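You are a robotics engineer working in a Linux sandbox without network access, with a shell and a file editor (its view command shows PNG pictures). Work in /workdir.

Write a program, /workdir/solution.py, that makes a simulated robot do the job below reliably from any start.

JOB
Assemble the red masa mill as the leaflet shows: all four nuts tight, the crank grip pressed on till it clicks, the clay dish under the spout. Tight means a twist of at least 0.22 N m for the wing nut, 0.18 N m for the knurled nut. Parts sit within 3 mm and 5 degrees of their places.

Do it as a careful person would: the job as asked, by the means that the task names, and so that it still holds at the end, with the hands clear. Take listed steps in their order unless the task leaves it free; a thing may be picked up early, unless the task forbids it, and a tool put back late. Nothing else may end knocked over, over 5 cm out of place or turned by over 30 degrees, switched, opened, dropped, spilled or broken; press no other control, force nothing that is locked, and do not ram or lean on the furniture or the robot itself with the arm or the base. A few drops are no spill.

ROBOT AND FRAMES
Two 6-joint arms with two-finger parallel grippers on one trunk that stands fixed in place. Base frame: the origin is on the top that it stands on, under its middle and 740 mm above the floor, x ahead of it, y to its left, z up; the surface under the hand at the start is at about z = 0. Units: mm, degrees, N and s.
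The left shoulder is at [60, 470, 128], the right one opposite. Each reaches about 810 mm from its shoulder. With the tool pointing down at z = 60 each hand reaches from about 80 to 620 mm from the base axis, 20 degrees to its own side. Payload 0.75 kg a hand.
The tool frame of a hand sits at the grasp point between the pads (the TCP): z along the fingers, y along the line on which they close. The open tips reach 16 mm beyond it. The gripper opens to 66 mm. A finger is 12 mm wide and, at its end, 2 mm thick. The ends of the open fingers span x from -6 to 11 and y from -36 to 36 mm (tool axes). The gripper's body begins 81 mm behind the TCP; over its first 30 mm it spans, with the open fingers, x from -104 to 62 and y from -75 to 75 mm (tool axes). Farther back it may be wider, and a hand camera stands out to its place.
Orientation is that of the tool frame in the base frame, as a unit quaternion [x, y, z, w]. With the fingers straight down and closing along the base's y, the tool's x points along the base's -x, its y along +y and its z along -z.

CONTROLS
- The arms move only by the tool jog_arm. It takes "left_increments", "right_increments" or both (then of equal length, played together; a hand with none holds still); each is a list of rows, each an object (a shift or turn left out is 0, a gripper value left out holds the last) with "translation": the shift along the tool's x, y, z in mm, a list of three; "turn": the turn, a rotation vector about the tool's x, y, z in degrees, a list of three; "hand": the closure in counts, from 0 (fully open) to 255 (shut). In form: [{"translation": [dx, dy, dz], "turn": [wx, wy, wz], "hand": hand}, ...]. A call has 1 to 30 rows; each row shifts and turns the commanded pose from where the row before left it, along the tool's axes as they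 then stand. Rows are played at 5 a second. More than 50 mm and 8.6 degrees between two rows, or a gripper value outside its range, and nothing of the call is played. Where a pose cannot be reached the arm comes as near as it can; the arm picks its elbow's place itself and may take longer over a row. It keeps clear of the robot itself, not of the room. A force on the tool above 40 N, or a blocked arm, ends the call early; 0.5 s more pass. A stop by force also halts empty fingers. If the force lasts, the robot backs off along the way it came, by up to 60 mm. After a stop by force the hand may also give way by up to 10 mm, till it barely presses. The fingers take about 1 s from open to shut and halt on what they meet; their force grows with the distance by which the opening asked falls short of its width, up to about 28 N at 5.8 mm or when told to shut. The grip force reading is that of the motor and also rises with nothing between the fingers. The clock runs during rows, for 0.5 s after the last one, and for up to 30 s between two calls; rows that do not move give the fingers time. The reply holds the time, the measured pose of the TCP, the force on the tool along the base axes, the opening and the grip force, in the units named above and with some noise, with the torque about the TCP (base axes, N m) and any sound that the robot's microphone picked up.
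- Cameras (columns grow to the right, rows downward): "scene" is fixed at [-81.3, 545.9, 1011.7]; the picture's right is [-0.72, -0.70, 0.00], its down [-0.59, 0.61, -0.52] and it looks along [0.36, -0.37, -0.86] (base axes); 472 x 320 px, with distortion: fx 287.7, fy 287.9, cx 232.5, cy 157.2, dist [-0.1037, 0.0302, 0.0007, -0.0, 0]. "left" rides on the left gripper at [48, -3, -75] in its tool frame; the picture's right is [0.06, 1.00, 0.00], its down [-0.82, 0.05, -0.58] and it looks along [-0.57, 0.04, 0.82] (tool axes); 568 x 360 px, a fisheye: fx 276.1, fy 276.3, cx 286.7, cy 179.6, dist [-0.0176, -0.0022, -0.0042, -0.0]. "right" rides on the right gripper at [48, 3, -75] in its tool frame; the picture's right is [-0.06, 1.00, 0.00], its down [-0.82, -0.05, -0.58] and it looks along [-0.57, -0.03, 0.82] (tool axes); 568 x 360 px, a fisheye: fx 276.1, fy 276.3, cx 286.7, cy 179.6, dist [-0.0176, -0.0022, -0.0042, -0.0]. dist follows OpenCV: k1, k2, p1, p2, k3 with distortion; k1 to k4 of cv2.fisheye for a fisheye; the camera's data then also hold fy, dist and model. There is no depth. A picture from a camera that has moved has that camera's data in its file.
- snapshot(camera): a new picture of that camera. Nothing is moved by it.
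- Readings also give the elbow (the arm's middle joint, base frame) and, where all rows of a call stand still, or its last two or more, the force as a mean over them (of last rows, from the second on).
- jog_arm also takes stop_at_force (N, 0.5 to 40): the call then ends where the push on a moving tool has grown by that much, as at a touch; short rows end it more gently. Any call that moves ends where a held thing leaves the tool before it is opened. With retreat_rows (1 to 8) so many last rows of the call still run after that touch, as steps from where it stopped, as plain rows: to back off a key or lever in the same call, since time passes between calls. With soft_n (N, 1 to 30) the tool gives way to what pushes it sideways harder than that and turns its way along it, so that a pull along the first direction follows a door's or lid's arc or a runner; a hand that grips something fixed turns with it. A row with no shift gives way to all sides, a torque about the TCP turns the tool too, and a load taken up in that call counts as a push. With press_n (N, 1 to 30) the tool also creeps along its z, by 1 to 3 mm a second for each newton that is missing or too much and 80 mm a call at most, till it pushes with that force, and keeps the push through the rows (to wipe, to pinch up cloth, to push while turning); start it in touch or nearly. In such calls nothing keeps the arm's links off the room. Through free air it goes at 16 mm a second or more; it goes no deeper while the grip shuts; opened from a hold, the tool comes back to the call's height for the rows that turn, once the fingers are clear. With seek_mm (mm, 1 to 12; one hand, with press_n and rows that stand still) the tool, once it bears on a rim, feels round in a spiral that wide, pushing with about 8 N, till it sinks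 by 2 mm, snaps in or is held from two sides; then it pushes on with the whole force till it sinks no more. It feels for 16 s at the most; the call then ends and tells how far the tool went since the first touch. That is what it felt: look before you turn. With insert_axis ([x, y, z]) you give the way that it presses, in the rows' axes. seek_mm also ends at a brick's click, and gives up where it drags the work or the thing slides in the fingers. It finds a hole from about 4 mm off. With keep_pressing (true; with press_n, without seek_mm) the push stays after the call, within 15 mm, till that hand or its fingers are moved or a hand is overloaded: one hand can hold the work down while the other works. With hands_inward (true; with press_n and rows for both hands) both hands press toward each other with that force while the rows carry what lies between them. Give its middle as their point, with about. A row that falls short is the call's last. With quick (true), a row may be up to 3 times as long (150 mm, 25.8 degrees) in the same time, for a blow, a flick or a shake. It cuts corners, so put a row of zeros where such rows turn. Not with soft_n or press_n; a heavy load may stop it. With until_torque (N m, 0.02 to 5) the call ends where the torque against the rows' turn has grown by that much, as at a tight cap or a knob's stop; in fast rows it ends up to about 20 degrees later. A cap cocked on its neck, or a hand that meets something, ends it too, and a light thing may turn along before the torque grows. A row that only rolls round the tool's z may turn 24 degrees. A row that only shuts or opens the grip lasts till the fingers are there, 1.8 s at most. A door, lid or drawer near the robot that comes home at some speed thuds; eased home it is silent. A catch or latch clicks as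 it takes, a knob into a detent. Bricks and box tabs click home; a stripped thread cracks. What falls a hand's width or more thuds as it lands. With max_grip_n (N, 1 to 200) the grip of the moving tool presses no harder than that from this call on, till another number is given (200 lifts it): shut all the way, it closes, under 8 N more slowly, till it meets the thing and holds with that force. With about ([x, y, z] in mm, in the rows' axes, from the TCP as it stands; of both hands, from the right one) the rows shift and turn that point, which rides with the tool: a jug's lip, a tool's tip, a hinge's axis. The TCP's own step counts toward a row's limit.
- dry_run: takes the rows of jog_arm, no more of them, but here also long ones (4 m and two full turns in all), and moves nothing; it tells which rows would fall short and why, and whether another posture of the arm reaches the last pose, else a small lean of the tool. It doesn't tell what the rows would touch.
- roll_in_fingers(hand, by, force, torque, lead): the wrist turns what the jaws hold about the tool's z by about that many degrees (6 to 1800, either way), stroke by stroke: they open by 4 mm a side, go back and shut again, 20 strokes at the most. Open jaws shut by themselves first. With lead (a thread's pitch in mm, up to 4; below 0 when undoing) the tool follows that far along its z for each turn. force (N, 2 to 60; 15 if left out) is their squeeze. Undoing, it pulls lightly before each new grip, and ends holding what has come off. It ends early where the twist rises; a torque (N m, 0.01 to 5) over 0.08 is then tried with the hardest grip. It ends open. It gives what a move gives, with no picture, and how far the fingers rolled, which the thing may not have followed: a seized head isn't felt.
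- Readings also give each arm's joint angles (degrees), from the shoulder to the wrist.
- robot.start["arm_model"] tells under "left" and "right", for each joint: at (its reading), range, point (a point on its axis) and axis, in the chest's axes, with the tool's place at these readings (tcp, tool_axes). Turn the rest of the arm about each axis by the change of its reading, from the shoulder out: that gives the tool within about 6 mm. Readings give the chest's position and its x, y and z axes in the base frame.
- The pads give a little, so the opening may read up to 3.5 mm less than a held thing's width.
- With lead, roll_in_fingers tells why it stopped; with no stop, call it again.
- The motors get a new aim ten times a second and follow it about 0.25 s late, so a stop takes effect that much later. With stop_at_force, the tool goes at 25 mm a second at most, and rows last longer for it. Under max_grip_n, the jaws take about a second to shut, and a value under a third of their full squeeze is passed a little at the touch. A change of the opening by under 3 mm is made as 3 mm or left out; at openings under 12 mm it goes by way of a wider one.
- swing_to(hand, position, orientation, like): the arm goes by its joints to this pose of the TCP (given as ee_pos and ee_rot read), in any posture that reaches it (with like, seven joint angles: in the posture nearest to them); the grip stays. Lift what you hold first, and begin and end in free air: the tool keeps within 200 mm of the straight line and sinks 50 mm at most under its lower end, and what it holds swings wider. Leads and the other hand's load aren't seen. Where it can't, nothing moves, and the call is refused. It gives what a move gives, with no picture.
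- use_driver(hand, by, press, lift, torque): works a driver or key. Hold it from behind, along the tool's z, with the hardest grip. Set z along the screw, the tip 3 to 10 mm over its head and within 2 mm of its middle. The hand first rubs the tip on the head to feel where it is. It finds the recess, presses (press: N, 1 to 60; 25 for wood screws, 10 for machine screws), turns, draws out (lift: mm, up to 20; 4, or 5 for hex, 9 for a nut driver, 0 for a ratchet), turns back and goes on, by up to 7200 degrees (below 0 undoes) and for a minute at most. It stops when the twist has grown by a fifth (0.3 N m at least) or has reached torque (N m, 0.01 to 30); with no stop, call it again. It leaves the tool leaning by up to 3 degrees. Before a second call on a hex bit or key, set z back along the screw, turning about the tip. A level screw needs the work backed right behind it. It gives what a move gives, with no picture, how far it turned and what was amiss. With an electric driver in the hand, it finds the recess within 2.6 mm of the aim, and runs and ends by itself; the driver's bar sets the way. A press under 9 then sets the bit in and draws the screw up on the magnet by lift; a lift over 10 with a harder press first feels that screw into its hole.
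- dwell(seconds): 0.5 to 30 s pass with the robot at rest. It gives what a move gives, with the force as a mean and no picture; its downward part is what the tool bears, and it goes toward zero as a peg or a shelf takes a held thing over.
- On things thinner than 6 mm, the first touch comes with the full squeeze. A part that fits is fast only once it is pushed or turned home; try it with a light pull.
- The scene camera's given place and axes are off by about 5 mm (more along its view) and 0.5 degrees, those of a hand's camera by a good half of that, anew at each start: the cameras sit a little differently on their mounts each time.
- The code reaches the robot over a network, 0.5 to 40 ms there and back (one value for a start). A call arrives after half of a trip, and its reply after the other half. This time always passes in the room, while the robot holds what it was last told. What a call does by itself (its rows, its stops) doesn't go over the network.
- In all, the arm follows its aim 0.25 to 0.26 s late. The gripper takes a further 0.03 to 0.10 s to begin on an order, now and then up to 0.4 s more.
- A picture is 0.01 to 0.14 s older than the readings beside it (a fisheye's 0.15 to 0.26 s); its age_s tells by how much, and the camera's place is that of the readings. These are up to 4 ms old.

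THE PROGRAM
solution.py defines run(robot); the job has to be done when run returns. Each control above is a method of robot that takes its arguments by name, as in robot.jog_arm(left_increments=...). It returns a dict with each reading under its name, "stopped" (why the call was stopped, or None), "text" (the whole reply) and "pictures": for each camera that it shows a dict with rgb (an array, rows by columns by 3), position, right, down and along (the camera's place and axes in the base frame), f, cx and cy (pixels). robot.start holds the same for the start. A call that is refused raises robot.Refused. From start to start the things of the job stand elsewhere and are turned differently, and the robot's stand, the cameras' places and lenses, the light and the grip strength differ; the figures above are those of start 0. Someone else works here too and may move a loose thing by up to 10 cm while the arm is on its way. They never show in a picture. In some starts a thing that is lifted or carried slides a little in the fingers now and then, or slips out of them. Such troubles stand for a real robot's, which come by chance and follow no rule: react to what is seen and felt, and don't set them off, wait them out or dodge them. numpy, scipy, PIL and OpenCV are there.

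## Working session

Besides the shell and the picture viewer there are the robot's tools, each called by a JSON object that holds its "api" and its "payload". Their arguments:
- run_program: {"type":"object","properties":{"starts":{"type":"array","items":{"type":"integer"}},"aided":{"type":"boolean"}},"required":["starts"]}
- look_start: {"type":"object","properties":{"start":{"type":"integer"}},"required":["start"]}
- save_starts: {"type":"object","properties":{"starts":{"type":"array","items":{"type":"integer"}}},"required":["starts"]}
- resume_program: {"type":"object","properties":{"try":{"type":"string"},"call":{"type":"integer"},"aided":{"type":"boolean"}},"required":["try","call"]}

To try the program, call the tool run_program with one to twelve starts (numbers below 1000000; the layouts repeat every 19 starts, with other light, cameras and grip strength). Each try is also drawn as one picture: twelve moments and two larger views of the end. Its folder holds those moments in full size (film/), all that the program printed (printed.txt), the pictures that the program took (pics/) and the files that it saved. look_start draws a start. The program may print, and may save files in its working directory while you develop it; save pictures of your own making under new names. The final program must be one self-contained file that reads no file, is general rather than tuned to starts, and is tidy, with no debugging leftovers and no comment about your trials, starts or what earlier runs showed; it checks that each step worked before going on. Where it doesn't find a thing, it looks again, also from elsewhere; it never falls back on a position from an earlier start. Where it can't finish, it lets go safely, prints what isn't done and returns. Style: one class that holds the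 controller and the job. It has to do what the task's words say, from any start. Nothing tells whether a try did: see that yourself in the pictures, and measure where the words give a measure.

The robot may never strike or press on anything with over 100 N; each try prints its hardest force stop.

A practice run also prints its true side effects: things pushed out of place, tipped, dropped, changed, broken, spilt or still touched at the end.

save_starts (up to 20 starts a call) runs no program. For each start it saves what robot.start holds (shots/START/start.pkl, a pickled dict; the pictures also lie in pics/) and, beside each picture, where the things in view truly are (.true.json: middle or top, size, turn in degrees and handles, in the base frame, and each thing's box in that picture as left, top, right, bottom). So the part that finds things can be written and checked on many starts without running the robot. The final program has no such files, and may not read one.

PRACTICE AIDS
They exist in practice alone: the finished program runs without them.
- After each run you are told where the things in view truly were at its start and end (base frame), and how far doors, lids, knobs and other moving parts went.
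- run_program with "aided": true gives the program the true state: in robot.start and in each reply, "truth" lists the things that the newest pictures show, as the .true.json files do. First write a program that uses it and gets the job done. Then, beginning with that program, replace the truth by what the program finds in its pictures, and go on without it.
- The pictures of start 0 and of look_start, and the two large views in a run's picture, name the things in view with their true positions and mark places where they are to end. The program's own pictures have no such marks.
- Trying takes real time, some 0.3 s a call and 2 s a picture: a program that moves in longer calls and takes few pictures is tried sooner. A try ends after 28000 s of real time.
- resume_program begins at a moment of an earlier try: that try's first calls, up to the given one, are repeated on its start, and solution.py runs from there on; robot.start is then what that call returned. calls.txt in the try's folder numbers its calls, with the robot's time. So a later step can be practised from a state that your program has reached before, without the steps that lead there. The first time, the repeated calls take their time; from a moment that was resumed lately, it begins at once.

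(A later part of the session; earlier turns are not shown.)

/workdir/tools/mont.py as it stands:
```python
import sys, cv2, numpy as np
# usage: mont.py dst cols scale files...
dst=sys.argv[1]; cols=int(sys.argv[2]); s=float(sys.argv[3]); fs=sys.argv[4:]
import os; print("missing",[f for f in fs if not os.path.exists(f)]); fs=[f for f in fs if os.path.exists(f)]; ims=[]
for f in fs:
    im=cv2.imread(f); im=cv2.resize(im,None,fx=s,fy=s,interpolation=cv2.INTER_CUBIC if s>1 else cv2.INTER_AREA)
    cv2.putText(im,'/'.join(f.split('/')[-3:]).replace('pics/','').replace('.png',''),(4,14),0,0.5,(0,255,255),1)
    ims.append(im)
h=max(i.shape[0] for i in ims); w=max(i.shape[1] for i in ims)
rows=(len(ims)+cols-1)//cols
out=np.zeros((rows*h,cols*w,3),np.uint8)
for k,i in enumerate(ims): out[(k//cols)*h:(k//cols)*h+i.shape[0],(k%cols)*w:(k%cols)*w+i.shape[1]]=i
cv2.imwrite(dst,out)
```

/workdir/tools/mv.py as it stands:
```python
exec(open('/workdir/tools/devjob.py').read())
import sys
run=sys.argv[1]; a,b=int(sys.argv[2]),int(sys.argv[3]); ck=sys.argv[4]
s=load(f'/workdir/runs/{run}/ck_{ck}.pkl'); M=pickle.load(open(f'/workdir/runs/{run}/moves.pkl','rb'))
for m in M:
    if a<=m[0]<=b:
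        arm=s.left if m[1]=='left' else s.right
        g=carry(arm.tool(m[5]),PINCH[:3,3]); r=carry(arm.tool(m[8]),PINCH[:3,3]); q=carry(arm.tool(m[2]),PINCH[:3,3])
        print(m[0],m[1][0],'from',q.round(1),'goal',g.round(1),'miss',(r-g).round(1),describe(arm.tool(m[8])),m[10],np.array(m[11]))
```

```bash
cd /workdir; cat src/d_arm.py; ls runs/061*; cat tools/o.sh; grep -h -n "twist\|Trouble\|ck 1[1-9]\|ck 20" runs/061*start39*/out.txt | head -60
```

```text
# ----------------------------------------------------------------------------------------------
# One arm: its joints, its errors, its hand and the room that it takes.
# ----------------------------------------------------------------------------------------------

JOINTS = [0, 1, 3, 4, 5, 6]
SAG = np.array([0, 2.8, 1.3, 3.0, 1.8, 0])                     # degrees by which a joint sags for each metre of lever
PLAY = np.array([0.12, 0.32, 0.42, 0.08, 0.2, 0.13])           # degrees by which friction holds an unloaded joint back
STIFFNESS = np.array([2.9, 3.6, 6.0, 1.5, 2.5, 0.28])          # N m for each degree that a joint lags
OPEN = 66.0
PINCH = pose((4.3, 0, 12))                                     # where the fingertips hold, in the tool frame
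TIP = np.array([0.0, 0.0, 12.0])                               # the same place on the wrist's axis


def cross(a, b):
    (ax, ay, az), (bx, by, bz) = a.tolist(), b.tolist()
    return np.array([ay * bz - az * by, az * bx - ax * bz, ax * by - ay * bx])


def angle_about(axis, a, b):
    return np.degrees(np.arctan2(axis @ cross(a, b), a @ b - (a @ axis) * (b @ axis)))


def finger_edges(width):
    """The edges of the two fingers that stand out in the hand's own picture."""
    shape = Shape()
    for side in (1, -1):
        inner, outer = (np.array(corners) * (1, side, 1) + (0, side * width / 2, 0) for corners in (
            [(8.3, 0, 16), (-0.7, -0.1, 16), (-23.2, 6.25, -45.8)], [(9.4, 2.5, 14.9), (17.5, 20.3, -25.8)]))
        shape.path(*inner).path(*outer)
    return shape


def finger_covers(width):
    """For each finger, a polygon that hides what the finger hides from the hand's own camera."""
    corners = np.array([(9.2, 0, 16), (-0.7, 0, 16), (-27, 7.3, -56), (10, 5, -80), (25, 90, -85), (31, 90, -42),
                        (22, 27, -34), (17.5, 20.3, -25.8), (9.2, 2, 16), (9.2, 0, 16)])
    polygon = np.vstack([np.linspace(a, b, 6) for a, b in zip(corners, corners[1:])])
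    return [polygon * (1, side, 1) + (0, side * width / 2, 0) for side in (1, -1)]


def loft(*sections):
    """Corners of rectangles (z, least x, most x, least y, most y)."""
    return np.array([(x, y, z) for z, *span in sections for x in span[:2] for y in span[2:]], float)


FINGER = loft((16, -0.7, 9.3, 0, 2), (-26, -16, 21, 4.2, 19), (-50, -25, 28, 6.5, 27), (-81, -20, 20, 9, 27))
PALM = [loft((-81, -18, 20, -75, 75), (-104, -22, 22, -75, 75)),
        loft((-104, -28, 26, -34, 34), (-235, -32, 32, -34, 34)),
        loft((-78, 36, 60, -12, 12), (-104, 20, 62, -14, 14)),
        loft((-96, -105, -103, -23, 23), (-120, -113, -25, -23, 23), (-145, -70, -25, -23, 23))]


@functools.lru_cache(maxsize=None)
def hand_shape(width):
    shape = Shape()
    for corners in [FINGER * (1, side, 1) + (0, side * width / 2, 0) for side in (1, -1)] + PALM:
        shape.solid(corners)
    return shape


@functools.lru_cache(maxsize=None)
def hand_cloud(width, step):
    points = hand_shape(width).cloud(step)
    return np.vstack([points[points[:, 2] > -83], hand_shape(width).cloud(2 * step)])


class Arm:
    """Kinematics from the robot's arm model, with the joint and camera errors found so far."""

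    def __init__(self, side, start):
        model, chest = start['arm_model'][side], np.round(start['chest position'])
        self.side = side
        self.zero = np.array(model['at'])[JOINTS]
        self.limits = np.array(model['range'])[JOINTS]
        self.limits[[0, 2], 1] = 76, 150    # beyond these the robot refuses, to keep the arm off its own body
        self.points = np.array(model['point'])[JOINTS] + chest
        self.axes = unit(np.array(model['axis'])[JOINTS])
        along = self.axes[5] * np.sign(self.axes[5] @ model['tool_axes'][2])
        across = unit(np.cross(along, model['tool_axes'][0]))
        self.rest = pose(model['tcp'] + chest, np.transpose([np.cross(across, along), across, along]))
        self.shoulder = self.points[1]
        self.offsets, self.bias = np.zeros(6), np.eye(4)
        self.read(start)
        self.aim, self.sag, self.load = self.joints, np.zeros(6), None
        self.given_mount = inverse(self.rest) @ camera_pose(start['pictures'][side])
        self.mount = self.given_mount

    def read(self, reply):
        side = self.side
        self.reading = pose(reply[side + '_ee_pos'], Rotation.from_quat(reply[side + '_ee_rot']).as_matrix())
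        self.joints = self.matched(np.array(reply[side + '_joint angles'])[JOINTS], 0.06, self.reading, 0.06)
        self.width = reply[side + '_width']

    def matched(self, joints, joint_error, reading, turn_error):
        """The joints that agree best with both their own rough readings and that of the tool."""
        tool = self.forward(joints)
        moves = adjoint(inverse(tool)) @ self.twists(joints)
        weight = np.linalg.inv(spread(0.1, 0.1, 0.1, turn_error, turn_error, turn_error))
        return joints + np.linalg.solve(moves.T @ weight @ moves + np.eye(6) / joint_error ** 2,
                                        moves.T @ weight @ to_twist(inverse(tool) @ reading))

    def chain(self, joints):
        frames = [np.eye(4)]
        for point, axis, angle in zip(self.points, self.axes, (joints - self.zero) * DEG):
            turn = rotation(axis * angle)
            frames.append(frames[-1] @ pose(point - turn @ point, turn))
        return frames

    def forward(self, joints):
        return self.chain(joints)[-1] @ self.rest

    def twists(self, joints):
        """Columns: the twist of the tool in the base frame for a degree of each joint."""
        columns = []
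        for frame, point, axis in zip(self.chain(joints), self.points, self.axes):
            axis = frame[:3, :3] @ axis
            columns.append([*cross(carry(frame, point), axis), *axis])
        return np.transpose(columns) * DEG

    def solve(self, target):
        """The joints for a tool pose, with the elbow up; None where the wrist is out of reach."""
        axes, upper, fore = self.axes, self.points[2] - self.shoulder, self.points[4] - self.points[2]
        wrist = carry(target @ inverse(self.rest), self.points[4]) - self.shoulder
        bend = (wrist @ wrist - upper @ upper - fore @ fore) / (2 * np.linalg.norm(upper) * np.linalg.norm(fore))
        if abs(bend) >= 1:
            return None
        turns = np.zeros(6)
        turns[2] = np.degrees(np.arccos(bend)) - angle_about(axes[2], upper, fore)
        turns[0] = angle_about(axes[0], upper + fore, wrist)
        waist, elbow = rotation(axes[0] * turns[0] * DEG), rotation(axes[2] * turns[2] * DEG)
        turns[1] = angle_about(axes[1], upper + elbow @ fore, waist.T @ wrist)
        hand = (waist @ rotation(axes[1] * turns[1] * DEG) @ elbow).T @ target[:3, :3]
        pitch = np.degrees(np.arccos(np.clip(unit(fore) @ hand[:, 2], -1, 1)))
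        turns[4] = pitch - angle_about(axes[4], fore, self.rest[:3, 2])
        pitched = rotation(axes[4] * turns[4] * DEG) @ self.rest[:3, :3]
        turns[3] = angle_about(axes[3], pitched[:, 2], hand[:, 2])
        turns[5] = angle_about(axes[5], self.rest[:3, 0], self.rest[:3, :3] @ pitched.T
                               @ rotation(-axes[3] * turns[3] * DEG) @ hand[:, 0])
        return wrap(self.zero + turns)

    def tool(self, joints=None):
        """Where the tool truly is at these joint readings."""
        return self.forward((self.joints if joints is None else joints) + self.offsets) @ self.bias

    def joints_for(self, tool, margin=2.0):
        """The joint readings at which the tool is truly at this pose; None unless well within reach."""
        joints = self.solve(tool @ inverse(self.bias))
        if joints is None:
            return None
        joints = joints - self.offsets
        inside = (joints > self.limits[:, 0] + margin) & (joints < self.limits[:, 1] - margin)
        return joints if inside.all() and joints[2] > 18 + margin and joints[4] > 10 + margin else None

    def levers(self, joints, points):
        """Rows: how far a degree of each joint moves a point."""
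        twists = self.twists(joints).T
        return twists[:, :3] + np.cross(twists[:, 3:], points)

    def lags(self, joints):
        """By how many degrees each joint sags, and by how many friction holds it back."""
        tool = self.forward(joints)
        wrist = carry(tool @ inverse(self.rest), self.points[4])
        levers = self.levers(joints, [wrist] * 3 + [tool[:3, 3]] * 3)[:, 2] / DEG / 1000
        return SAG * levers + self.sag, PLAY + (0, 1.6, 0, 0, 0, 0) * abs(levers)

    def idle_aim(self):
        """The aim under which the arm stays where it is, with no push from its motors either way."""
        return self.joints + self.lags(self.joints)[0]

    def lead_for(self, force, point):
        """By how much the aims have to lead the joints to push with a force at a point."""
        return self.levers(self.joints, point) @ force / DEG / 1000 / STIFFNESS

    def links(self, joints):
        """Points along the middle of the forearm and the upper arm."""
        frames = self.chain(joints + self.offsets)
        elbow, wrist = carry(frames[2], self.points[2]), carry(frames[4], self.points[4])
        return np.vstack([np.linspace(wrist, elbow, 16), np.linspace(elbow, self.shoulder, 16)])

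    def cloud(self, joints):
        """Points on and around the whole arm."""
        ball = unit(list(itertools.product((-1, 0, 1), repeat=3)))
        links = np.vstack([self.links(joints), np.linspace(self.shoulder, self.shoulder * (1, 1, 0), 6)])
        hand = carry(self.tool(joints), hand_cloud(round(self.width), 10))
        return np.vstack([(hand[:, None] + 14 * ball[::2]).reshape(-1, 3), (links[:, None] + 50 * ball).reshape(-1, 3)])
runs/061_start31:
calls.txt
ck_01.pkl
ck_02.pkl
ck_03.pkl
ck_04.pkl
ck_05.pkl
ck_06.pkl
ck_07.pkl
ck_08.pkl
ck_09.pkl
ck_10.pkl
ck_11.pkl
ck_12.pkl
ck_13.pkl
ck_14.pkl
ck_15.pkl
ck_16.pkl
ck_17.pkl
ck_18.pkl
ck_19.pkl
ck_20.pkl
ck_21.pkl
ck_22.pkl
ck_23.pkl
ck_24.pkl
ck_25.pkl
ck_26.pkl
ck_27.pkl
ck_28.pkl
ck_29.pkl
ck_30.pkl
film
film.png
fits
log.txt
moves.pkl
out.txt
pics
printed.txt
solution.py

runs/061_start32:
calls.txt
ck_01.pkl
ck_02.pkl
ck_03.pkl
ck_04.pkl
ck_05.pkl
ck_06.pkl
ck_07.pkl
ck_08.pkl
ck_09.pkl
ck_10.pkl
ck_11.pkl
ck_12.pkl
ck_13.pkl
ck_14.pkl
ck_15.pkl
ck_16.pkl
ck_17.pkl
ck_18.pkl
ck_19.pkl
ck_20.pkl
ck_21.pkl
ck_22.pkl
ck_23.pkl
ck_24.pkl
ck_25.pkl
ck_26.pkl
ck_27.pkl
ck_28.pkl
ck_29.pkl
ck_30.pkl
film
film.png
fits
log.txt
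moves.pkl
out.txt
pics
printed.txt
solution.py

runs/061_start33:
calls.txt
ck_01.pkl
ck_02.pkl
ck_03.pkl
ck_04.pkl
ck_05.pkl
ck_06.pkl
ck_07.pkl
ck_08.pkl
ck_09.pkl
ck_10.pkl
ck_11.pkl
ck_12.pkl
ck_13.pkl
ck_14.pkl
ck_15.pkl
ck_16.pkl
ck_17.pkl
ck_18.pkl
ck_19.pkl
ck_20.pkl
ck_21.pkl
ck_22.pkl
ck_23.pkl
ck_24.pkl
ck_25.pkl
ck_26.pkl
ck_27.pkl
ck_28.pkl
ck_29.pkl
ck_30.pkl
film
film.png
fits
log.txt
moves.pkl
out.txt
pics
printed.txt
solution.py

runs/061_start34:
calls.txt
ck_01.pkl
ck_02.pkl
ck_03.pkl
ck_04.pkl
ck_05.pkl
ck_06.pkl
ck_07.pkl
ck_08.pkl
ck_09.pkl
ck_10.pkl
ck_11.pkl
ck_12.pkl
ck_13.pkl
ck_14.pkl
ck_15.pkl
ck_16.pkl
ck_17.pkl
ck_18.pkl
ck_19.pkl
ck_20.pkl
ck_21.pkl
ck_22.pkl
ck_23.pkl
ck_24.pkl
ck_25.pkl
ck_26.pkl
ck_27.pkl
ck_28.pkl
ck_29.pkl
ck_30.pkl
film
film.png
fits
log.txt
moves.pkl
out.txt
pics
printed.txt
solution.py

runs/061_start35:
calls.txt
ck_01.pkl
ck_02.pkl
ck_03.pkl
ck_04.pkl
ck_05.pkl
ck_06.pkl
ck_07.pkl
ck_08.pkl
ck_09.pkl
ck_10.pkl
ck_11.pkl
ck_12.pkl
ck_13.pkl
ck_14.pkl
ck_15.pkl
ck_16.pkl
ck_17.pkl
ck_18.pkl
ck_19.pkl
ck_20.pkl
ck_21.pkl
ck_22.pkl
ck_23.pkl
ck_24.pkl
ck_25.pkl
ck_26.pkl
ck_27.pkl
ck_28.pkl
ck_29.pkl
ck_30.pkl
film
film.png
fits
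log.txt
moves.pkl
out.txt
pics
printed.txt
solution.py

runs/061_start36:
calls.txt
ck_01.pkl
ck_02.pkl
ck_03.pkl
ck_04.pkl
ck_05.pkl
ck_06.pkl
ck_07.pkl
ck_08.pkl
ck_09.pkl
ck_10.pkl
ck_11.pkl
ck_12.pkl
ck_13.pkl
ck_14.pkl
ck_15.pkl
ck_16.pkl
ck_17.pkl
ck_18.pkl
ck_19.pkl
ck_20.pkl
ck_21.pkl
ck_22.pkl
ck_23.pkl
ck_24.pkl
ck_25.pkl
ck_26.pkl
ck_27.pkl
ck_28.pkl
ck_29.pkl
ck_30.pkl
film
film.png
fits
log.txt
moves.pkl
out.txt
pics
printed.txt
solution.py

runs/061_start37:
calls.txt
ck_01.pkl
ck_02.pkl
ck_03.pkl
ck_04.pkl
ck_05.pkl
ck_06.pkl
ck_07.pkl
ck_08.pkl
ck_09.pkl
ck_10.pkl
ck_11.pkl
ck_12.pkl
ck_13.pkl
ck_14.pkl
ck_15.pkl
ck_16.pkl
ck_17.pkl
ck_18.pkl
ck_19.pkl
ck_20.pkl
ck_21.pkl
ck_22.pkl
ck_23.pkl
ck_24.pkl
ck_25.pkl
ck_26.pkl
ck_27.pkl
ck_28.pkl
ck_29.pkl
ck_30.pkl
film
film.png
fits
log.txt
moves.pkl
out.txt
pics
printed.txt
solution.py

runs/061_start39:
calls.txt
ck_01.pkl
ck_02.pkl
ck_03.pkl
ck_04.pkl
ck_05.pkl
ck_06.pkl
ck_07.pkl
ck_08.pkl
ck_09.pkl
ck_10.pkl
ck_11.pkl
ck_12.pkl
ck_13.pkl
ck_14.pkl
ck_15.pkl
ck_16.pkl
ck_17.pkl
ck_18.pkl
ck_19.pkl
ck_20.pkl
ck_21.pkl
ck_22.pkl
ck_23.pkl
ck_24.pkl
ck_25.pkl
ck_26.pkl
ck_27.pkl
ck_28.pkl
ck_29.pkl
ck_30.pkl
film
film.png
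fits
log.txt
moves.pkl
out.txt
pics
printed.txt
solution.py

runs/061_start43:
calls.txt
ck_01.pkl
ck_02.pkl
ck_03.pkl
ck_04.pkl
ck_05.pkl
ck_06.pkl
ck_07.pkl
ck_08.pkl
ck_09.pkl
ck_10.pkl
ck_11.pkl
ck_12.pkl
ck_13.pkl
ck_14.pkl
ck_15.pkl
ck_16.pkl
ck_17.pkl
ck_18.pkl
ck_19.pkl
ck_20.pkl
ck_21.pkl
ck_22.pkl
ck_23.pkl
ck_24.pkl
ck_25.pkl
ck_26.pkl
ck_27.pkl
ck_28.pkl
ck_29.pkl
ck_30.pkl
film
film.png
fits
log.txt
moves.pkl
out.txt
pics
printed.txt
solution.py

runs/061_start46:
calls.txt
ck_01.pkl
ck_02.pkl
ck_03.pkl
ck_04.pkl
ck_05.pkl
ck_06.pkl
ck_07.pkl
ck_08.pkl
ck_09.pkl
ck_10.pkl
ck_11.pkl
ck_12.pkl
ck_13.pkl
ck_14.pkl
fail.pkl
film
film.png
fits
log.txt
moves.pkl
out.txt
pics
printed.txt
solution.py
#!/bin/bash
# compact view of out.txt
grep -v " ck \|VERDICT\|Not done" /workdir/runs/$1/out.txt | sed -e 's/  */ /g; s/\[ /[/g; s/ \]/]/g; s/\.0\b//g; s/moves/mv/' | cut -c1-${2:-120}
64:[391 639s] ck 11 call 391 cpu 136 real 751
65:[443 745s]  twist 0.42 by 153 w 17.5
66:[446 748s] ck 12 call 446 cpu 142 real 849
67:[484 848s] ck 13 call 484 cpu 153 real 922
68:[503 898s]  twist 0.26 by 173 w 19.0
69:[506 901s] ck 14 call 506 cpu 162 real 957
70:[629 1091s]  twist 0.29 by 201 w 12.9
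71:[640 1104s]  twist 0.56 by 26 w 12.9
72:[643 1107s] ck 15 call 643 cpu 179 real 1205
73:[656 1133s]  twist 0.55 by 27 w 13.3
74:[659 1136s] ck 16 call 659 cpu 189 real 1232
75:Trouble: a wing nut does not get tight
77:[969 1587s]  twist 0.35 by 203 w 12.5
78:[985 1608s]  twist 0.56 by 115 w 15.2
79:[988 1611s] ck 17 call 988 cpu 234 real 2000
80:[1013 1647s]  twist 0.52 by 20 w 12.9
81:[1016 1650s] ck 18 call 1016 cpu 239 real 2042
82:[1036 1688s]  twist 0.33 by 208 w 13.3
83:[1050 1706s]  twist 0.59 by 63 w 14.8
84:[1062 1718s]  twist 0.61 by 27 w 14.4
85:[1065 1721s] ck 19 call 1065 cpu 253 real 2154
86:[1081 1758s]  twist 0.46 by 133 w 13.3
87:[1091 1771s]  twist 0.52 by 42 w 13.7
88:[1094 1774s] ck 20 call 1094 cpu 263 real 2231
132:[1428 2332s]  twist 0.33 by 84 w 26.2
133:[1437 2342s]  twist 0.37 by 41 w 25.8
146:Trouble: the dish has not come to rest on its seat
149:Trouble: the left arm stopped: stopped in row 9 (left hand): the force on the tool passed its limit at 52 N (the readings are from after the stop); the commanded pose is now the measured one
```

```bash
cd /workdir; sed -n 505,560p runs/061_start39/calls.txt | cut -c1-200; ls runs/061_start39/pics | sed -n 1,400p | tr '\n' ' ' | cut -c1-1500; python tools/mv.py 061_start39 506 560 ck14 | cut -c1-200 | head -40
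```

```text
505 900.0 s jog_arm
506 900.9 s jog_arm
507 912.4 s jog_arm
508 919.1 s jog_arm
509 920.0 s jog_arm
510 920.0 s snapshot
511 922.7 s jog_arm
512 923.6 s jog_arm
513 924.3 s swing_to
514 926.6 s jog_arm
515 927.7 s jog_arm
516 929.0 s jog_arm
517 930.0 s jog_arm
518 930.9 s jog_arm
519 933.0 s jog_arm
520 933.7 s swing_to
521 934.8 s jog_arm
522 936.0 s jog_arm
523 936.0 s snapshot
524 939.4 s jog_arm
525 940.3 s jog_arm
526 941.9 s jog_arm
527 942.8 s jog_arm
528 943.7 s jog_arm
529 944.6 s jog_arm
530 945.5 s jog_arm
531 946.4 s jog_arm
532 947.3 s jog_arm
533 952.2 s jog_arm
534 953.0 s swing_to
535 954.1 s jog_arm
536 955.2 s jog_arm
537 955.2 s snapshot
538 958.6 s jog_arm
539 959.7 s jog_arm
540 961.2 s jog_arm
541 962.1 s jog_arm
542 966.9 s jog_arm
543 967.6 s swing_to
544 968.7 s jog_arm
545 969.8 s jog_arm
546 969.8 s snapshot
547 973.1 s jog_arm
548 974.2 s jog_arm
549 975.6 s jog_arm
550 981.1 s jog_arm
551 981.8 s swing_to
552 982.9 s jog_arm
553 984.2 s jog_arm
554 984.2 s snapshot
555 986.6 s jog_arm
556 987.5 s jog_arm
557 989.0 s jog_arm
558 994.5 s jog_arm
559 995.2 s swing_to
560 996.3 s jog_arm
000_left.json 000_left.png 000_right.json 000_right.png 000_scene.json 000_scene.png 006_right.json 006_right.png 008_right.json 008_right.png 010_right.json 010_right.png 013_right.json 013_right.png 015_right.json 015_right.png 019_left.json 019_left.png 022_left.json 022_left.png 024_left.json 024_left.png 027_left.json 027_left.png 029_left.json 029_left.png 032_left.json 032_left.png 034_left.json 034_left.png 037_left.json 037_left.png 040_left.json 040_left.png 042_left.json 042_left.png 046_right.json 046_right.png 049_right.json 049_right.png 052_right.json 052_right.png 054_right.json 054_right.png 060_left.json 060_left.png 065_left.json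 065_left.png 070_left.json 070_left.png 071_right.json 071_right.png 074_left.json 074_left.png 075_right.json 075_right.png 087_left.json 087_left.png 088_right.json 088_right.png 093_right.json 093_right.png 099_right.json 099_right.png 1002_left.json 1002_left.png 1015_left.json 1015_left.png 1030_left.json 1030_left.png 1050_left.json 1050_left.png 105_right.json 105_right.png 106_left.json 106_left.png 1077_left.json 1077_left.png 1099_left.json 1099_left.png 1113_left.json 1113_left.png 1127_left.json 1127_left.png 1144_left.json 1144_left.png 114_right.json 114_right.png 1157_left.json 1157_left.png 115_left.json 115_left.png 1162_left.json 1162_left.png 1166_left.json 1166_left.png 1167_right.json 1167_right.png 1172_left.json 1172_left.png 1173_right.json 1173_right.png 1185_left.json 1185_left.png 1186_right.json 1186_rigTraceback (most recent call last):
  File "/workdir/tools/mv.py", line 4, in <module>
    s=load(f'/workdir/runs/{run}/ck_{ck}.pkl'); M=pickle.load(open(f'/workdir/runs/{run}/moves.pkl','rb'))
  File "<string>", line 30, in load
FileNotFoundError: [Errno 2] No such file or directory: '/workdir/runs/061_start39/ck_ck14.pkl'
```

```bash
cd /workdir; cat tools/mv.py; python tools/mv.py 061_start39 506 620 14 | cut -c1-200 | head -50; grep -n "^\[5[0-9][0-9] \|^\[6[0-4][0-9] " runs/061_start39/log.txt | grep -v "fit.*mill\|swing_to None" | cut -c1-180 | head -50
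```

```text
exec(open('/workdir/tools/devjob.py').read())
import sys
run=sys.argv[1]; a,b=int(sys.argv[2]),int(sys.argv[3]); ck=sys.argv[4]
s=load(f'/workdir/runs/{run}/ck_{ck}.pkl'); M=pickle.load(open(f'/workdir/runs/{run}/moves.pkl','rb'))
for m in M:
    if a<=m[0]<=b:
        arm=s.left if m[1]=='left' else s.right
        g=carry(arm.tool(m[5]),PINCH[:3,3]); r=carry(arm.tool(m[8]),PINCH[:3,3]); q=carry(arm.tool(m[2]),PINCH[:3,3])
        print(m[0],m[1][0],'from',q.round(1),'goal',g.round(1),'miss',(r-g).round(1),describe(arm.tool(m[8])),m[10],np.array(m[11]))
506 l from [364.7  22.6 119.8] goal [361.2  23.5 131.3] miss [ 0.7  0.4 -1.3] -17@-13 None [-0.6  0.6 -2.6]
509 l from [361.9  23.9 130. ] goal [472.8  89.  141.7] miss [ 1.7 -1.4 -0.5] -8@-117 None [ 0.6 -0.1 -0.3]
511 l from [474.7  88.1 141.3] goal [471.7  84.  116.1] miss [-0.9  0.2  1. ] -8@-117 None [ 7.7 -6.1  1.2]
512 l from [470.9  84.2 117.1] goal [471.7  84.  116.1] miss [-0.2 -0.4 -0.5] -8@-116 None [-2.5  2.4 -0.4]
516 l from [474.3  96.  117.7] goal [472.8  93.2 110.9] miss [-0.2  0.8  0.3] 8@-120 None [-1.2  1.7  3.3]
517 l from [472.6  94.  111.2] goal [472.8  93.1 110.9] miss [0.3 0.1 0.3] 8@-120 None [-5.8  6.   1.2]
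522 l from [478.2  92.  111.4] goal [478.   96.1 114.2] miss [-0.6  0.9  0.4] 8@-120 None [ 1.3 -0.7 -1.9]
526 l from [468.4  89.8 121.2] goal [473.7  90.7 111.5] miss [-2.1 -0.8 -0.4] -8@-118 None [-6.8  4.8  0.2]
527 l from [471.7  89.9 111.1] goal [473.7  90.6 111.6] miss [-0.7 -0.6 -0.4] -8@-116 None [-0.7  0.7 -0.1]
528 l from [473.1  90.  111.2] goal [473.7  90.6 111.5] miss [ 0.9 -0.6  0.4] -8@-113 None [ 3.1 -3.1  1.5]
529 l from [474.7  90.  111.9] goal [473.7  90.6 111.5] miss [-0.7  0.9  0.4] -8@-118 None [-4.1  3.8 -1.1]
530 l from [472.9  91.5 111.9] goal [473.7  90.6 111.6] miss [ 0.8 -0.4 -0.6] -8@-114 None [ 3.5 -2.3  9.8]
531 l from [474.5  90.1 111. ] goal [473.7  90.6 111.5] miss [-1.1  1.3  0.6] -8@-118 None [-4.1  2.7 -1.9]
536 l from [478.3  91.8 111.9] goal [478.1  95.6 114.6] miss [0.6 0.9 0.9] 8@-117 None [ 7.5 -6.   1.4]
540 l from [469.2  90.6 121.3] goal [472.9  91.7 111.6] miss [ 0.4 -0.2  0.1] -8@-114 None [-1.   0.9  2.1]
545 l from [479.   91.  111.4] goal [478.8  94.8 114.9] miss [ 0.1 -0.2 -1.5] 8@-114 None [ 3.1 -3.6 -0.4]
549 l from [470.   89.6 117.8] goal [472.7  92.2 111.5] miss [ 0.2  0.2 -0.5] -8@-113 None [-1.5  1.  -0.1]
553 l from [472.8  91.6 111.3] goal [468.7  90.6 115.9] miss [ 1.3 -0.8  0.1] -8@-112 None [ 3.2 -3.7 -1. ]
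557 l from [467.4  91.4 119. ] goal [472.9  91.5 111.6] miss [-0.5  0.2 -1. ] -8@-115 None [-6.2  5.1 -1.9]
561 l from [472.6  91.6 111.5] goal [468.8  89.9 116. ] miss [0.9 0.3 3.3] -8@-112 None [ 7.4 -7.1  3.2]
562 l from [469.8  90.3 119.3] goal [468.9  89.9 116. ] miss [ 0.4 -0.5  2.9] -8@-112 None [ 1.1 -1.   0.7]
563 l from [469.3  89.4 118.9] goal [468.9  89.9 116. ] miss [-0.4  0.2 -2.3] -8@-117 None [-5.1  3.9 -1. ]
567 l from [468.3  90.2 113.8] goal [473.1  91.4 111.7] miss [-1.1 -1.1 -0.6] -8@-116 None [-7.   5.3 -1.7]
568 l from [472.   90.3 111. ] goal [473.   91.4 111.6] miss [ 0.9 -1.   0.1] -8@-114 None [ 4.3 -4.2  0.3]
569 l from [474.   90.4 111.7] goal [473.   91.4 111.6] miss [ 0.9 -0.5 -0.6] -8@-115 None [ 5.4 -5.3  1.7]
570 l from [473.9  90.9 111. ] goal [473.   91.4 111.6] miss [-0.6  0.9  3.7] -8@-117 None [-2.   2.4 -1.5]
571 l from [472.4  92.3 115.3] goal [473.1  91.4 111.6] miss [ 0.8 -0.1  1. ] -8@-116 None [-3.2  2.6  0.1]
572 l from [473.9  91.3 112.6] goal [473.   91.4 111.6] miss [ 0.1  0.2 -1. ] -8@-119 None [-6.   6.3 -1.8]
576 l from [474.1  90.4 112.8] goal [469.   89.8 116.1] miss [ 0.9 -0.9  2.4] -8@-115 None [ 6.2 -4.5  1.3]
577 l from [469.9  88.9 118.5] goal [469.1  89.7 116.1] miss [-0.5  0.2 -2.4] -8@-122 None [-3.8  3.7 -1.2]
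581 l from [468.9  89.8 115.4] goal [472.9  91.6 111.5] miss [ 1.  -1.1  1.2] -8@-118 None [ 0.3 -0.9  0.1]
582 l from [473.8  90.5 112.7] goal [472.8  91.6 111.5] miss [ 1.3 -0.7  1. ] -8@-118 None [-0.5 -0.7  0.2]
583 l from [474.2  90.8 112.5] goal [472.8  91.6 111.5] miss [ 1.  -0.6  0.7] -8@-119 None [ 1.3 -0.8  0.3]
584 l from [473.8  91.  112.2] goal [472.8  91.6 111.5] miss [-0.7  1.1 -1.4] -8@-125 None [-2.2  2.   1.3]
585 l from [472.1  92.7 110.1] goal [472.9  91.6 111.5] miss [ 1.2 -0.9  4.6] -8@-118 None [-2.2  1.3 -1.3]
586 l from [474.1  90.6 116.1] goal [472.8  91.6 111.5] miss [ 0.5 -0.1  0.6] -8@-123 None [-2.8  2.8  0.6]
590 l from [473.2  90.3 115.6] goal [468.8  90.  116. ] miss [ 1.3 -0.4  1.7] -8@-125 None [ 4.9 -6.   0.9]
591 l from [470.2  89.6 117.7] goal [468.9  90.  116. ] miss [-1.   1.  -2.5] -8@-132 None [ 2.3 -3.1  2.2]
592 l from [467.9  91.  113.5] goal [468.9  90.  116. ] miss [ 1.2 -1.1  5.1] -8@-121 None [-0.2  0.6 -2.2]
593 l from [470.2  88.9 121.2] goal [468.8  90.  116. ] miss [ 1.1 -0.4  1.9] -8@-124 None [-3.6  2.8  0.4]
597 l from [468.3  90.7 114.1] goal [473.2  91.5 111.8] miss [-0.9 -0.  -1.1] -8@-130 None [-7.8  4.1 -1.3]
598 l from [472.3  91.5 110.6] goal [473.1  91.5 111.7] miss [1.1 0.4 2.7] -8@-127 None [-2.4  1.2 -3.1]
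599 l from [474.2  91.9 114.4] goal [473.1  91.5 111.7] miss [-0.2 -0.3  1.4] -8@-129 None [ 2.2 -2.1  1.6]
604 l from [478.9  92.3 111.3] goal [478.6  95.1 114.9] miss [ 1.3 -1.2  1. ] 8@-126 None [ 3.5 -1.9 -0.6]
605 l from [479.9  93.8 115.8] goal [478.6  95.  114.9] miss [ 0.7 -0.6  0.6] 8@-127 None [ 1.6 -2.   1.1]
609 l from [470.3  89.5 122.3] goal [472.6  92.1 111.5] miss [ 0.5 -0.7  0.5] -8@-129 None [-5.8  4.2 -0.9]
614 l from [479.6  92.1 112.9] goal [479.1  94.3 114.7] miss [-1.2 -0.1  2.4] 7@-131 None [ 5.9 -4.9  0.6]
615 l from [478.   94.2 117.1] goal [479.2  94.3 114.8] miss [ 1.1 -0.7 -1.2] 7@-131 None [-6.5  4.4 -1.1]
619 l from [473.6  86.5 110.6] goal [472.2  91.3 111.5] miss [0.6 0.2 3.1] -8@-136 None [ 8.5 -6.   1.4]
620 l from [472.8  91.5 114.7] goal [472.4  91.3 111.5] miss [ 0.6 -0.  -0.5] -8@-136 None [-4.4  4.4 -0.4]
451:[503 898s] stroke 18 T 0.26 by 173 q6 -123 w 19.0 [13.2 -7.5  2.1]
452:[503 898s] #  twist 0.26 by 173 w 19.0
454:[506 901s] # ck 14 call 506 cpu 162 real 957
456:[510 920s] fit 510 l wing nut OK sup 0.53 n 159 sur 1.5 d [ 0.1  0.7  0.9 -0.2 -0.  -0.2] dist 134
458:[519 933s] stroke 0 T 0.13 by 59 q6 -104 w 13.7 [ 3.8 -0.4  7.1]
461:[523 936s] fit 523 l wing nut OK sup 0.51 n 183 sur 2.1 d [ 0.3 -0.9  2.6  0.2 -0.  -0.1] dist 108
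462:[533 952s] stroke 0 T 0.08 by 183 q6 -103 w 13.3 [ 9.3 -7.   4.5]
465:[537 955s] fit 537 l wing nut OK sup 0.52 n 178 sur 1.8 d [-0.7  0.6  2.3 -0.1 -0.1 -0.2] dist 109
466:[542 967s] stroke 0 T 0.12 by 171 q6 -103 w 13.3 [ 4.9 -5.5 11.9]
469:[546 970s] fit 546 l wing nut OK sup 0.55 n 178 sur 0.9 d [ 0.6 -0.2  1.5  0.   0.1 -0.3] dist 107
472:[554 984s] fit 554 l wing nut OK sup 0.50 n 186 sur 2.2 d [-0.4 -1.2  1.2  0.1 -0.  -0.1] dist 109
475:[564 1000s] fit 564 l wing nut OK sup 0.50 n 187 sur 0.7 d [-0.3 -0.3  1.1 -0.1 -0.1 -0.5] dist 107
478:[578 1018s] fit 578 l wing nut OK sup 0.49 n 178 sur 1.6 d [-0.5  0.4 -2.3 -0.1 -0.1 -0.1] dist 110
481:[594 1039s] fit 594 l wing nut OK sup 0.46 n 187 sur 1.6 d [-0.1 -0.5  3.7  0.  -0.  -1. ] dist 110
482:[601 1050s] stroke 0 T 0.09 by 165 q6 -104 w 13.3 [ 9.1 -6.4 11.3]
485:[606 1054s] fit 606 l wing nut OK sup 0.52 n 182 sur 1.2 d [-0.8  0.4  0.9 -0.1 -0.1 -0.2] dist 110
486:[611 1066s] stroke 0 T 0.18 by 173 q6 -103 w 12.5 [ 7.  -6.3 11.3]
489:[616 1070s] fit 616 l wing nut OK sup 0.46 n 176 sur 1.5 d [ 0.3 -0.9 -0.   0.   0.   0. ] dist 109
490:[622 1085s] jog_arm stopped in row 22 (left hand): the torque grew by the amount asked; the commanded pose is now the measured one {"left joints allow a turn about the tool's z
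492:[629 1091s] stroke 0 T 0.29 by 201 q6 -103 w 12.9 [ 9.  -6.9 10.5]
493:[629 1091s] #  twist 0.29 by 201 w 12.9
496:[633 1094s] fit 633 l wing nut OK sup 0.45 n 167 sur 1.2 d [-0.  -0.7  0.4 -0.  -0.   0.2] dist 110
497:[638 1102s] jog_arm stopped in row 5 (left hand): the torque grew by the amount asked; the commanded pose is now the measured one {"left joints allow a turn about the tool's z 
499:[640 1104s] stroke 0 T 0.56 by 26 q6 81 w 12.9 [-1.7 -2.  -1.8]
500:[640 1104s] #  twist 0.56 by 26 w 12.9
502:[643 1107s] # ck 15 call 643 cpu 179 real 1205
504:[645 1121s] fit 645 l wing nut OK sup 0.50 n 116 sur 0.5 d [-0.2  0.2 -0.5 -0.  -0.  -0. ] dist 136
```

```bash
cd /workdir; python - <<'E'
L=[l.split() for l in open('runs/061_start39/calls.txt') if l[0].isdigit()]
T={int(l[0]):(float(l[1]),l[3]) for l in L}
print(' '.join('%d:%s%.1f'%(i,T[i][1][0:2],T[i][0]-T[i-1][0]) for i in range(546,606)))
print()
print(' '.join('%d:%s%.1f'%(i,T[i][1][0:2],T[i][0]-T[i-1][0]) for i in range(660,760)))
E
head -3 runs/061_start39/calls.txt; cat runs/061_start39/pics/554_left.json | head -c 1200
```

```text
546:sn0.0 547:jo3.3 548:jo1.1 549:jo1.4 550:jo5.5 551:sw0.7 552:jo1.1 553:jo1.3 554:sn0.0 555:jo2.4 556:jo0.9 557:jo1.5 558:jo5.5 559:sw0.7 560:jo1.1 561:jo1.4 562:jo1.1 563:jo1.1 564:sn0.0 565:jo2.2 566:jo0.9 567:jo1.1 568:jo0.9 569:jo1.0 570:jo0.9 571:jo1.1 572:jo0.9 573:jo5.5 574:sw0.7 575:jo1.1 576:jo1.3 577:jo0.9 578:sn0.0 579:jo2.2 580:jo1.0 581:jo1.1 582:jo0.9 583:jo0.9 584:jo0.9 585:jo1.0 586:jo1.1 587:jo5.5 588:sw0.7 589:jo1.1 590:jo1.2 591:jo0.9 592:jo0.9 593:jo1.1 594:sn0.0 595:jo2.0 596:jo0.9 597:jo1.2 598:jo0.9 599:jo0.9 600:jo0.9 601:jo4.5 602:sw0.8 603:jo1.1 604:jo1.1 605:jo0.9

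660:jo10.8 661:sn0.0 662:jo3.0 663:jo0.9 664:jo0.9 665:sw0.8 666:jo2.3 667:jo0.9 668:jo1.5 669:jo0.9 670:jo0.9 671:jo0.9 672:jo1.0 673:jo0.9 674:jo5.5 675:sw0.7 676:jo1.1 677:jo1.2 678:jo0.9 679:jo0.9 680:sn0.0 681:jo2.4 682:jo1.1 683:jo1.3 684:jo1.0 685:jo0.9 686:jo0.9 687:jo0.9 688:jo0.9 689:jo5.5 690:sw0.8 691:jo0.9 692:jo1.3 693:jo0.9 694:sn0.0 695:jo2.5 696:jo1.1 697:jo1.3 698:jo1.0 699:jo0.9 700:jo0.9 701:jo0.9 702:jo0.9 703:jo5.5 704:sw0.8 705:jo1.1 706:jo1.1 707:jo1.1 708:sn0.0 709:jo2.3 710:jo1.1 711:jo1.3 712:jo1.0 713:jo0.9 714:jo5.5 715:sw0.7 716:jo1.1 717:jo1.2 718:jo1.1 719:jo0.9 720:sn0.0 721:jo2.4 722:jo0.9 723:jo1.3 724:jo1.1 725:jo1.1 726:jo1.2 727:jo1.1 728:jo1.1 729:jo5.5 730:sw0.7 731:jo1.2 732:jo1.3 733:jo1.1 734:jo0.9 735:jo0.9 736:sn0.0 737:jo2.2 738:jo0.9 739:jo1.3 740:jo1.1 741:jo0.9 742:jo1.0 743:jo0.9 744:jo0.9 745:jo5.5 746:sw0.7 747:jo1.1 748:jo1.3 749:jo1.2 750:jo1.1 751:jo0.9 752:jo0.9 753:sn0.0 754:jo2.3 755:jo0.9 756:jo1.4 757:jo0.9 758:jo0.9 759:jo0.9
1 1.5 s swing_to
2 2.2 s swing_to
3 4.9 s jog_arm
```

```bash
cd /workdir; ls runs/061_start39/pics | grep png | sort -n | awk -F_ '$1>500 && $1<700' | tr '\n' ' '; python - <<'E'
import glob
for d in sorted(glob.glob('runs/061_start*')):
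    L=[l.split() for l in open(d+'/calls.txt') if l[0].isdigit()]
    T={int(l[0]):(float(l[1]),l[3]) for l in L}
    print(d,[i for i in range(2,len(T)) if abs(T[i][0]-T[i-1][0]-5.5)<0.06 and T[i+1][1]=='swing_to'])
E
```

```text
534_left.png 558_left.png 571_left.png 585_left.png 595_left.png 603_left.png 613_left.png 628_left.png 644_left.png 656_left.png 667_left.png 684_left.png 696_left.png runs/061_start31 []
runs/061_start32 [620, 724]
runs/061_start33 [706]
runs/061_start34 []
runs/061_start35 [537, 584, 597, 617, 643, 655, 663, 685, 705, 727, 777, 908, 922]
runs/061_start36 []
runs/061_start37 []
runs/061_start39 [550, 558, 573, 587, 674, 689, 703, 714, 729, 745, 762, 806, 835, 851, 885]
runs/061_start43 [659, 671, 699, 894]
runs/061_start46 []
```

```bash
cd /workdir; grep -h "fingers closed" runs/06[01]*/out.txt runs/058*/out.txt | head; grep -n "^\[5[45][0-9] " runs/061_start39/log.txt | cut -c1-260 | head -20; python tools/mont.py v/m.png 3 0.9 runs/061_start39/pics/{595,603,613,628,644,656}_left.png; grep -n "def \|class " tools/dev.py | head
```

```text
Trouble: the left fingers closed to 13.6 mm, not to 9 mm
466:[542 967s] stroke 0 T 0.12 by 171 q6 -103 w 13.3 [ 4.9 -5.5 11.9]
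467:[543 968s] swing_to None {} 
468:[546 970s] fit 546 l mill OK sup 0.58 n 602 sur 1.1 d [ 0.3 -0.6 -0.3 -0.1 -0.1  0. ] dist 237
469:[546 970s] fit 546 l wing nut OK sup 0.55 n 178 sur 0.9 d [ 0.6 -0.2  1.5  0.   0.1 -0.3] dist 107
470:[551 982s] swing_to None {} 
471:[554 984s] fit 554 l mill OK sup 0.66 n 107 sur 0.6 d [ 0.1 -0.4 -0.1  0.  -0.  -0. ] dist 214
472:[554 984s] fit 554 l wing nut OK sup 0.50 n 186 sur 2.2 d [-0.4 -1.2  1.2  0.1 -0.  -0.1] dist 109
473:[559 995s] swing_to None {} 
missing []
6:def draw(v,items,box,size=600,gain=1.4):
14:def sheet(ims,cols,dst='/workdir/v/a.png'):
18:def overlay(v,sh,rel,size=450,pad=1.3,text='',others=(),dots=True):
23:def shots_of(run):
```

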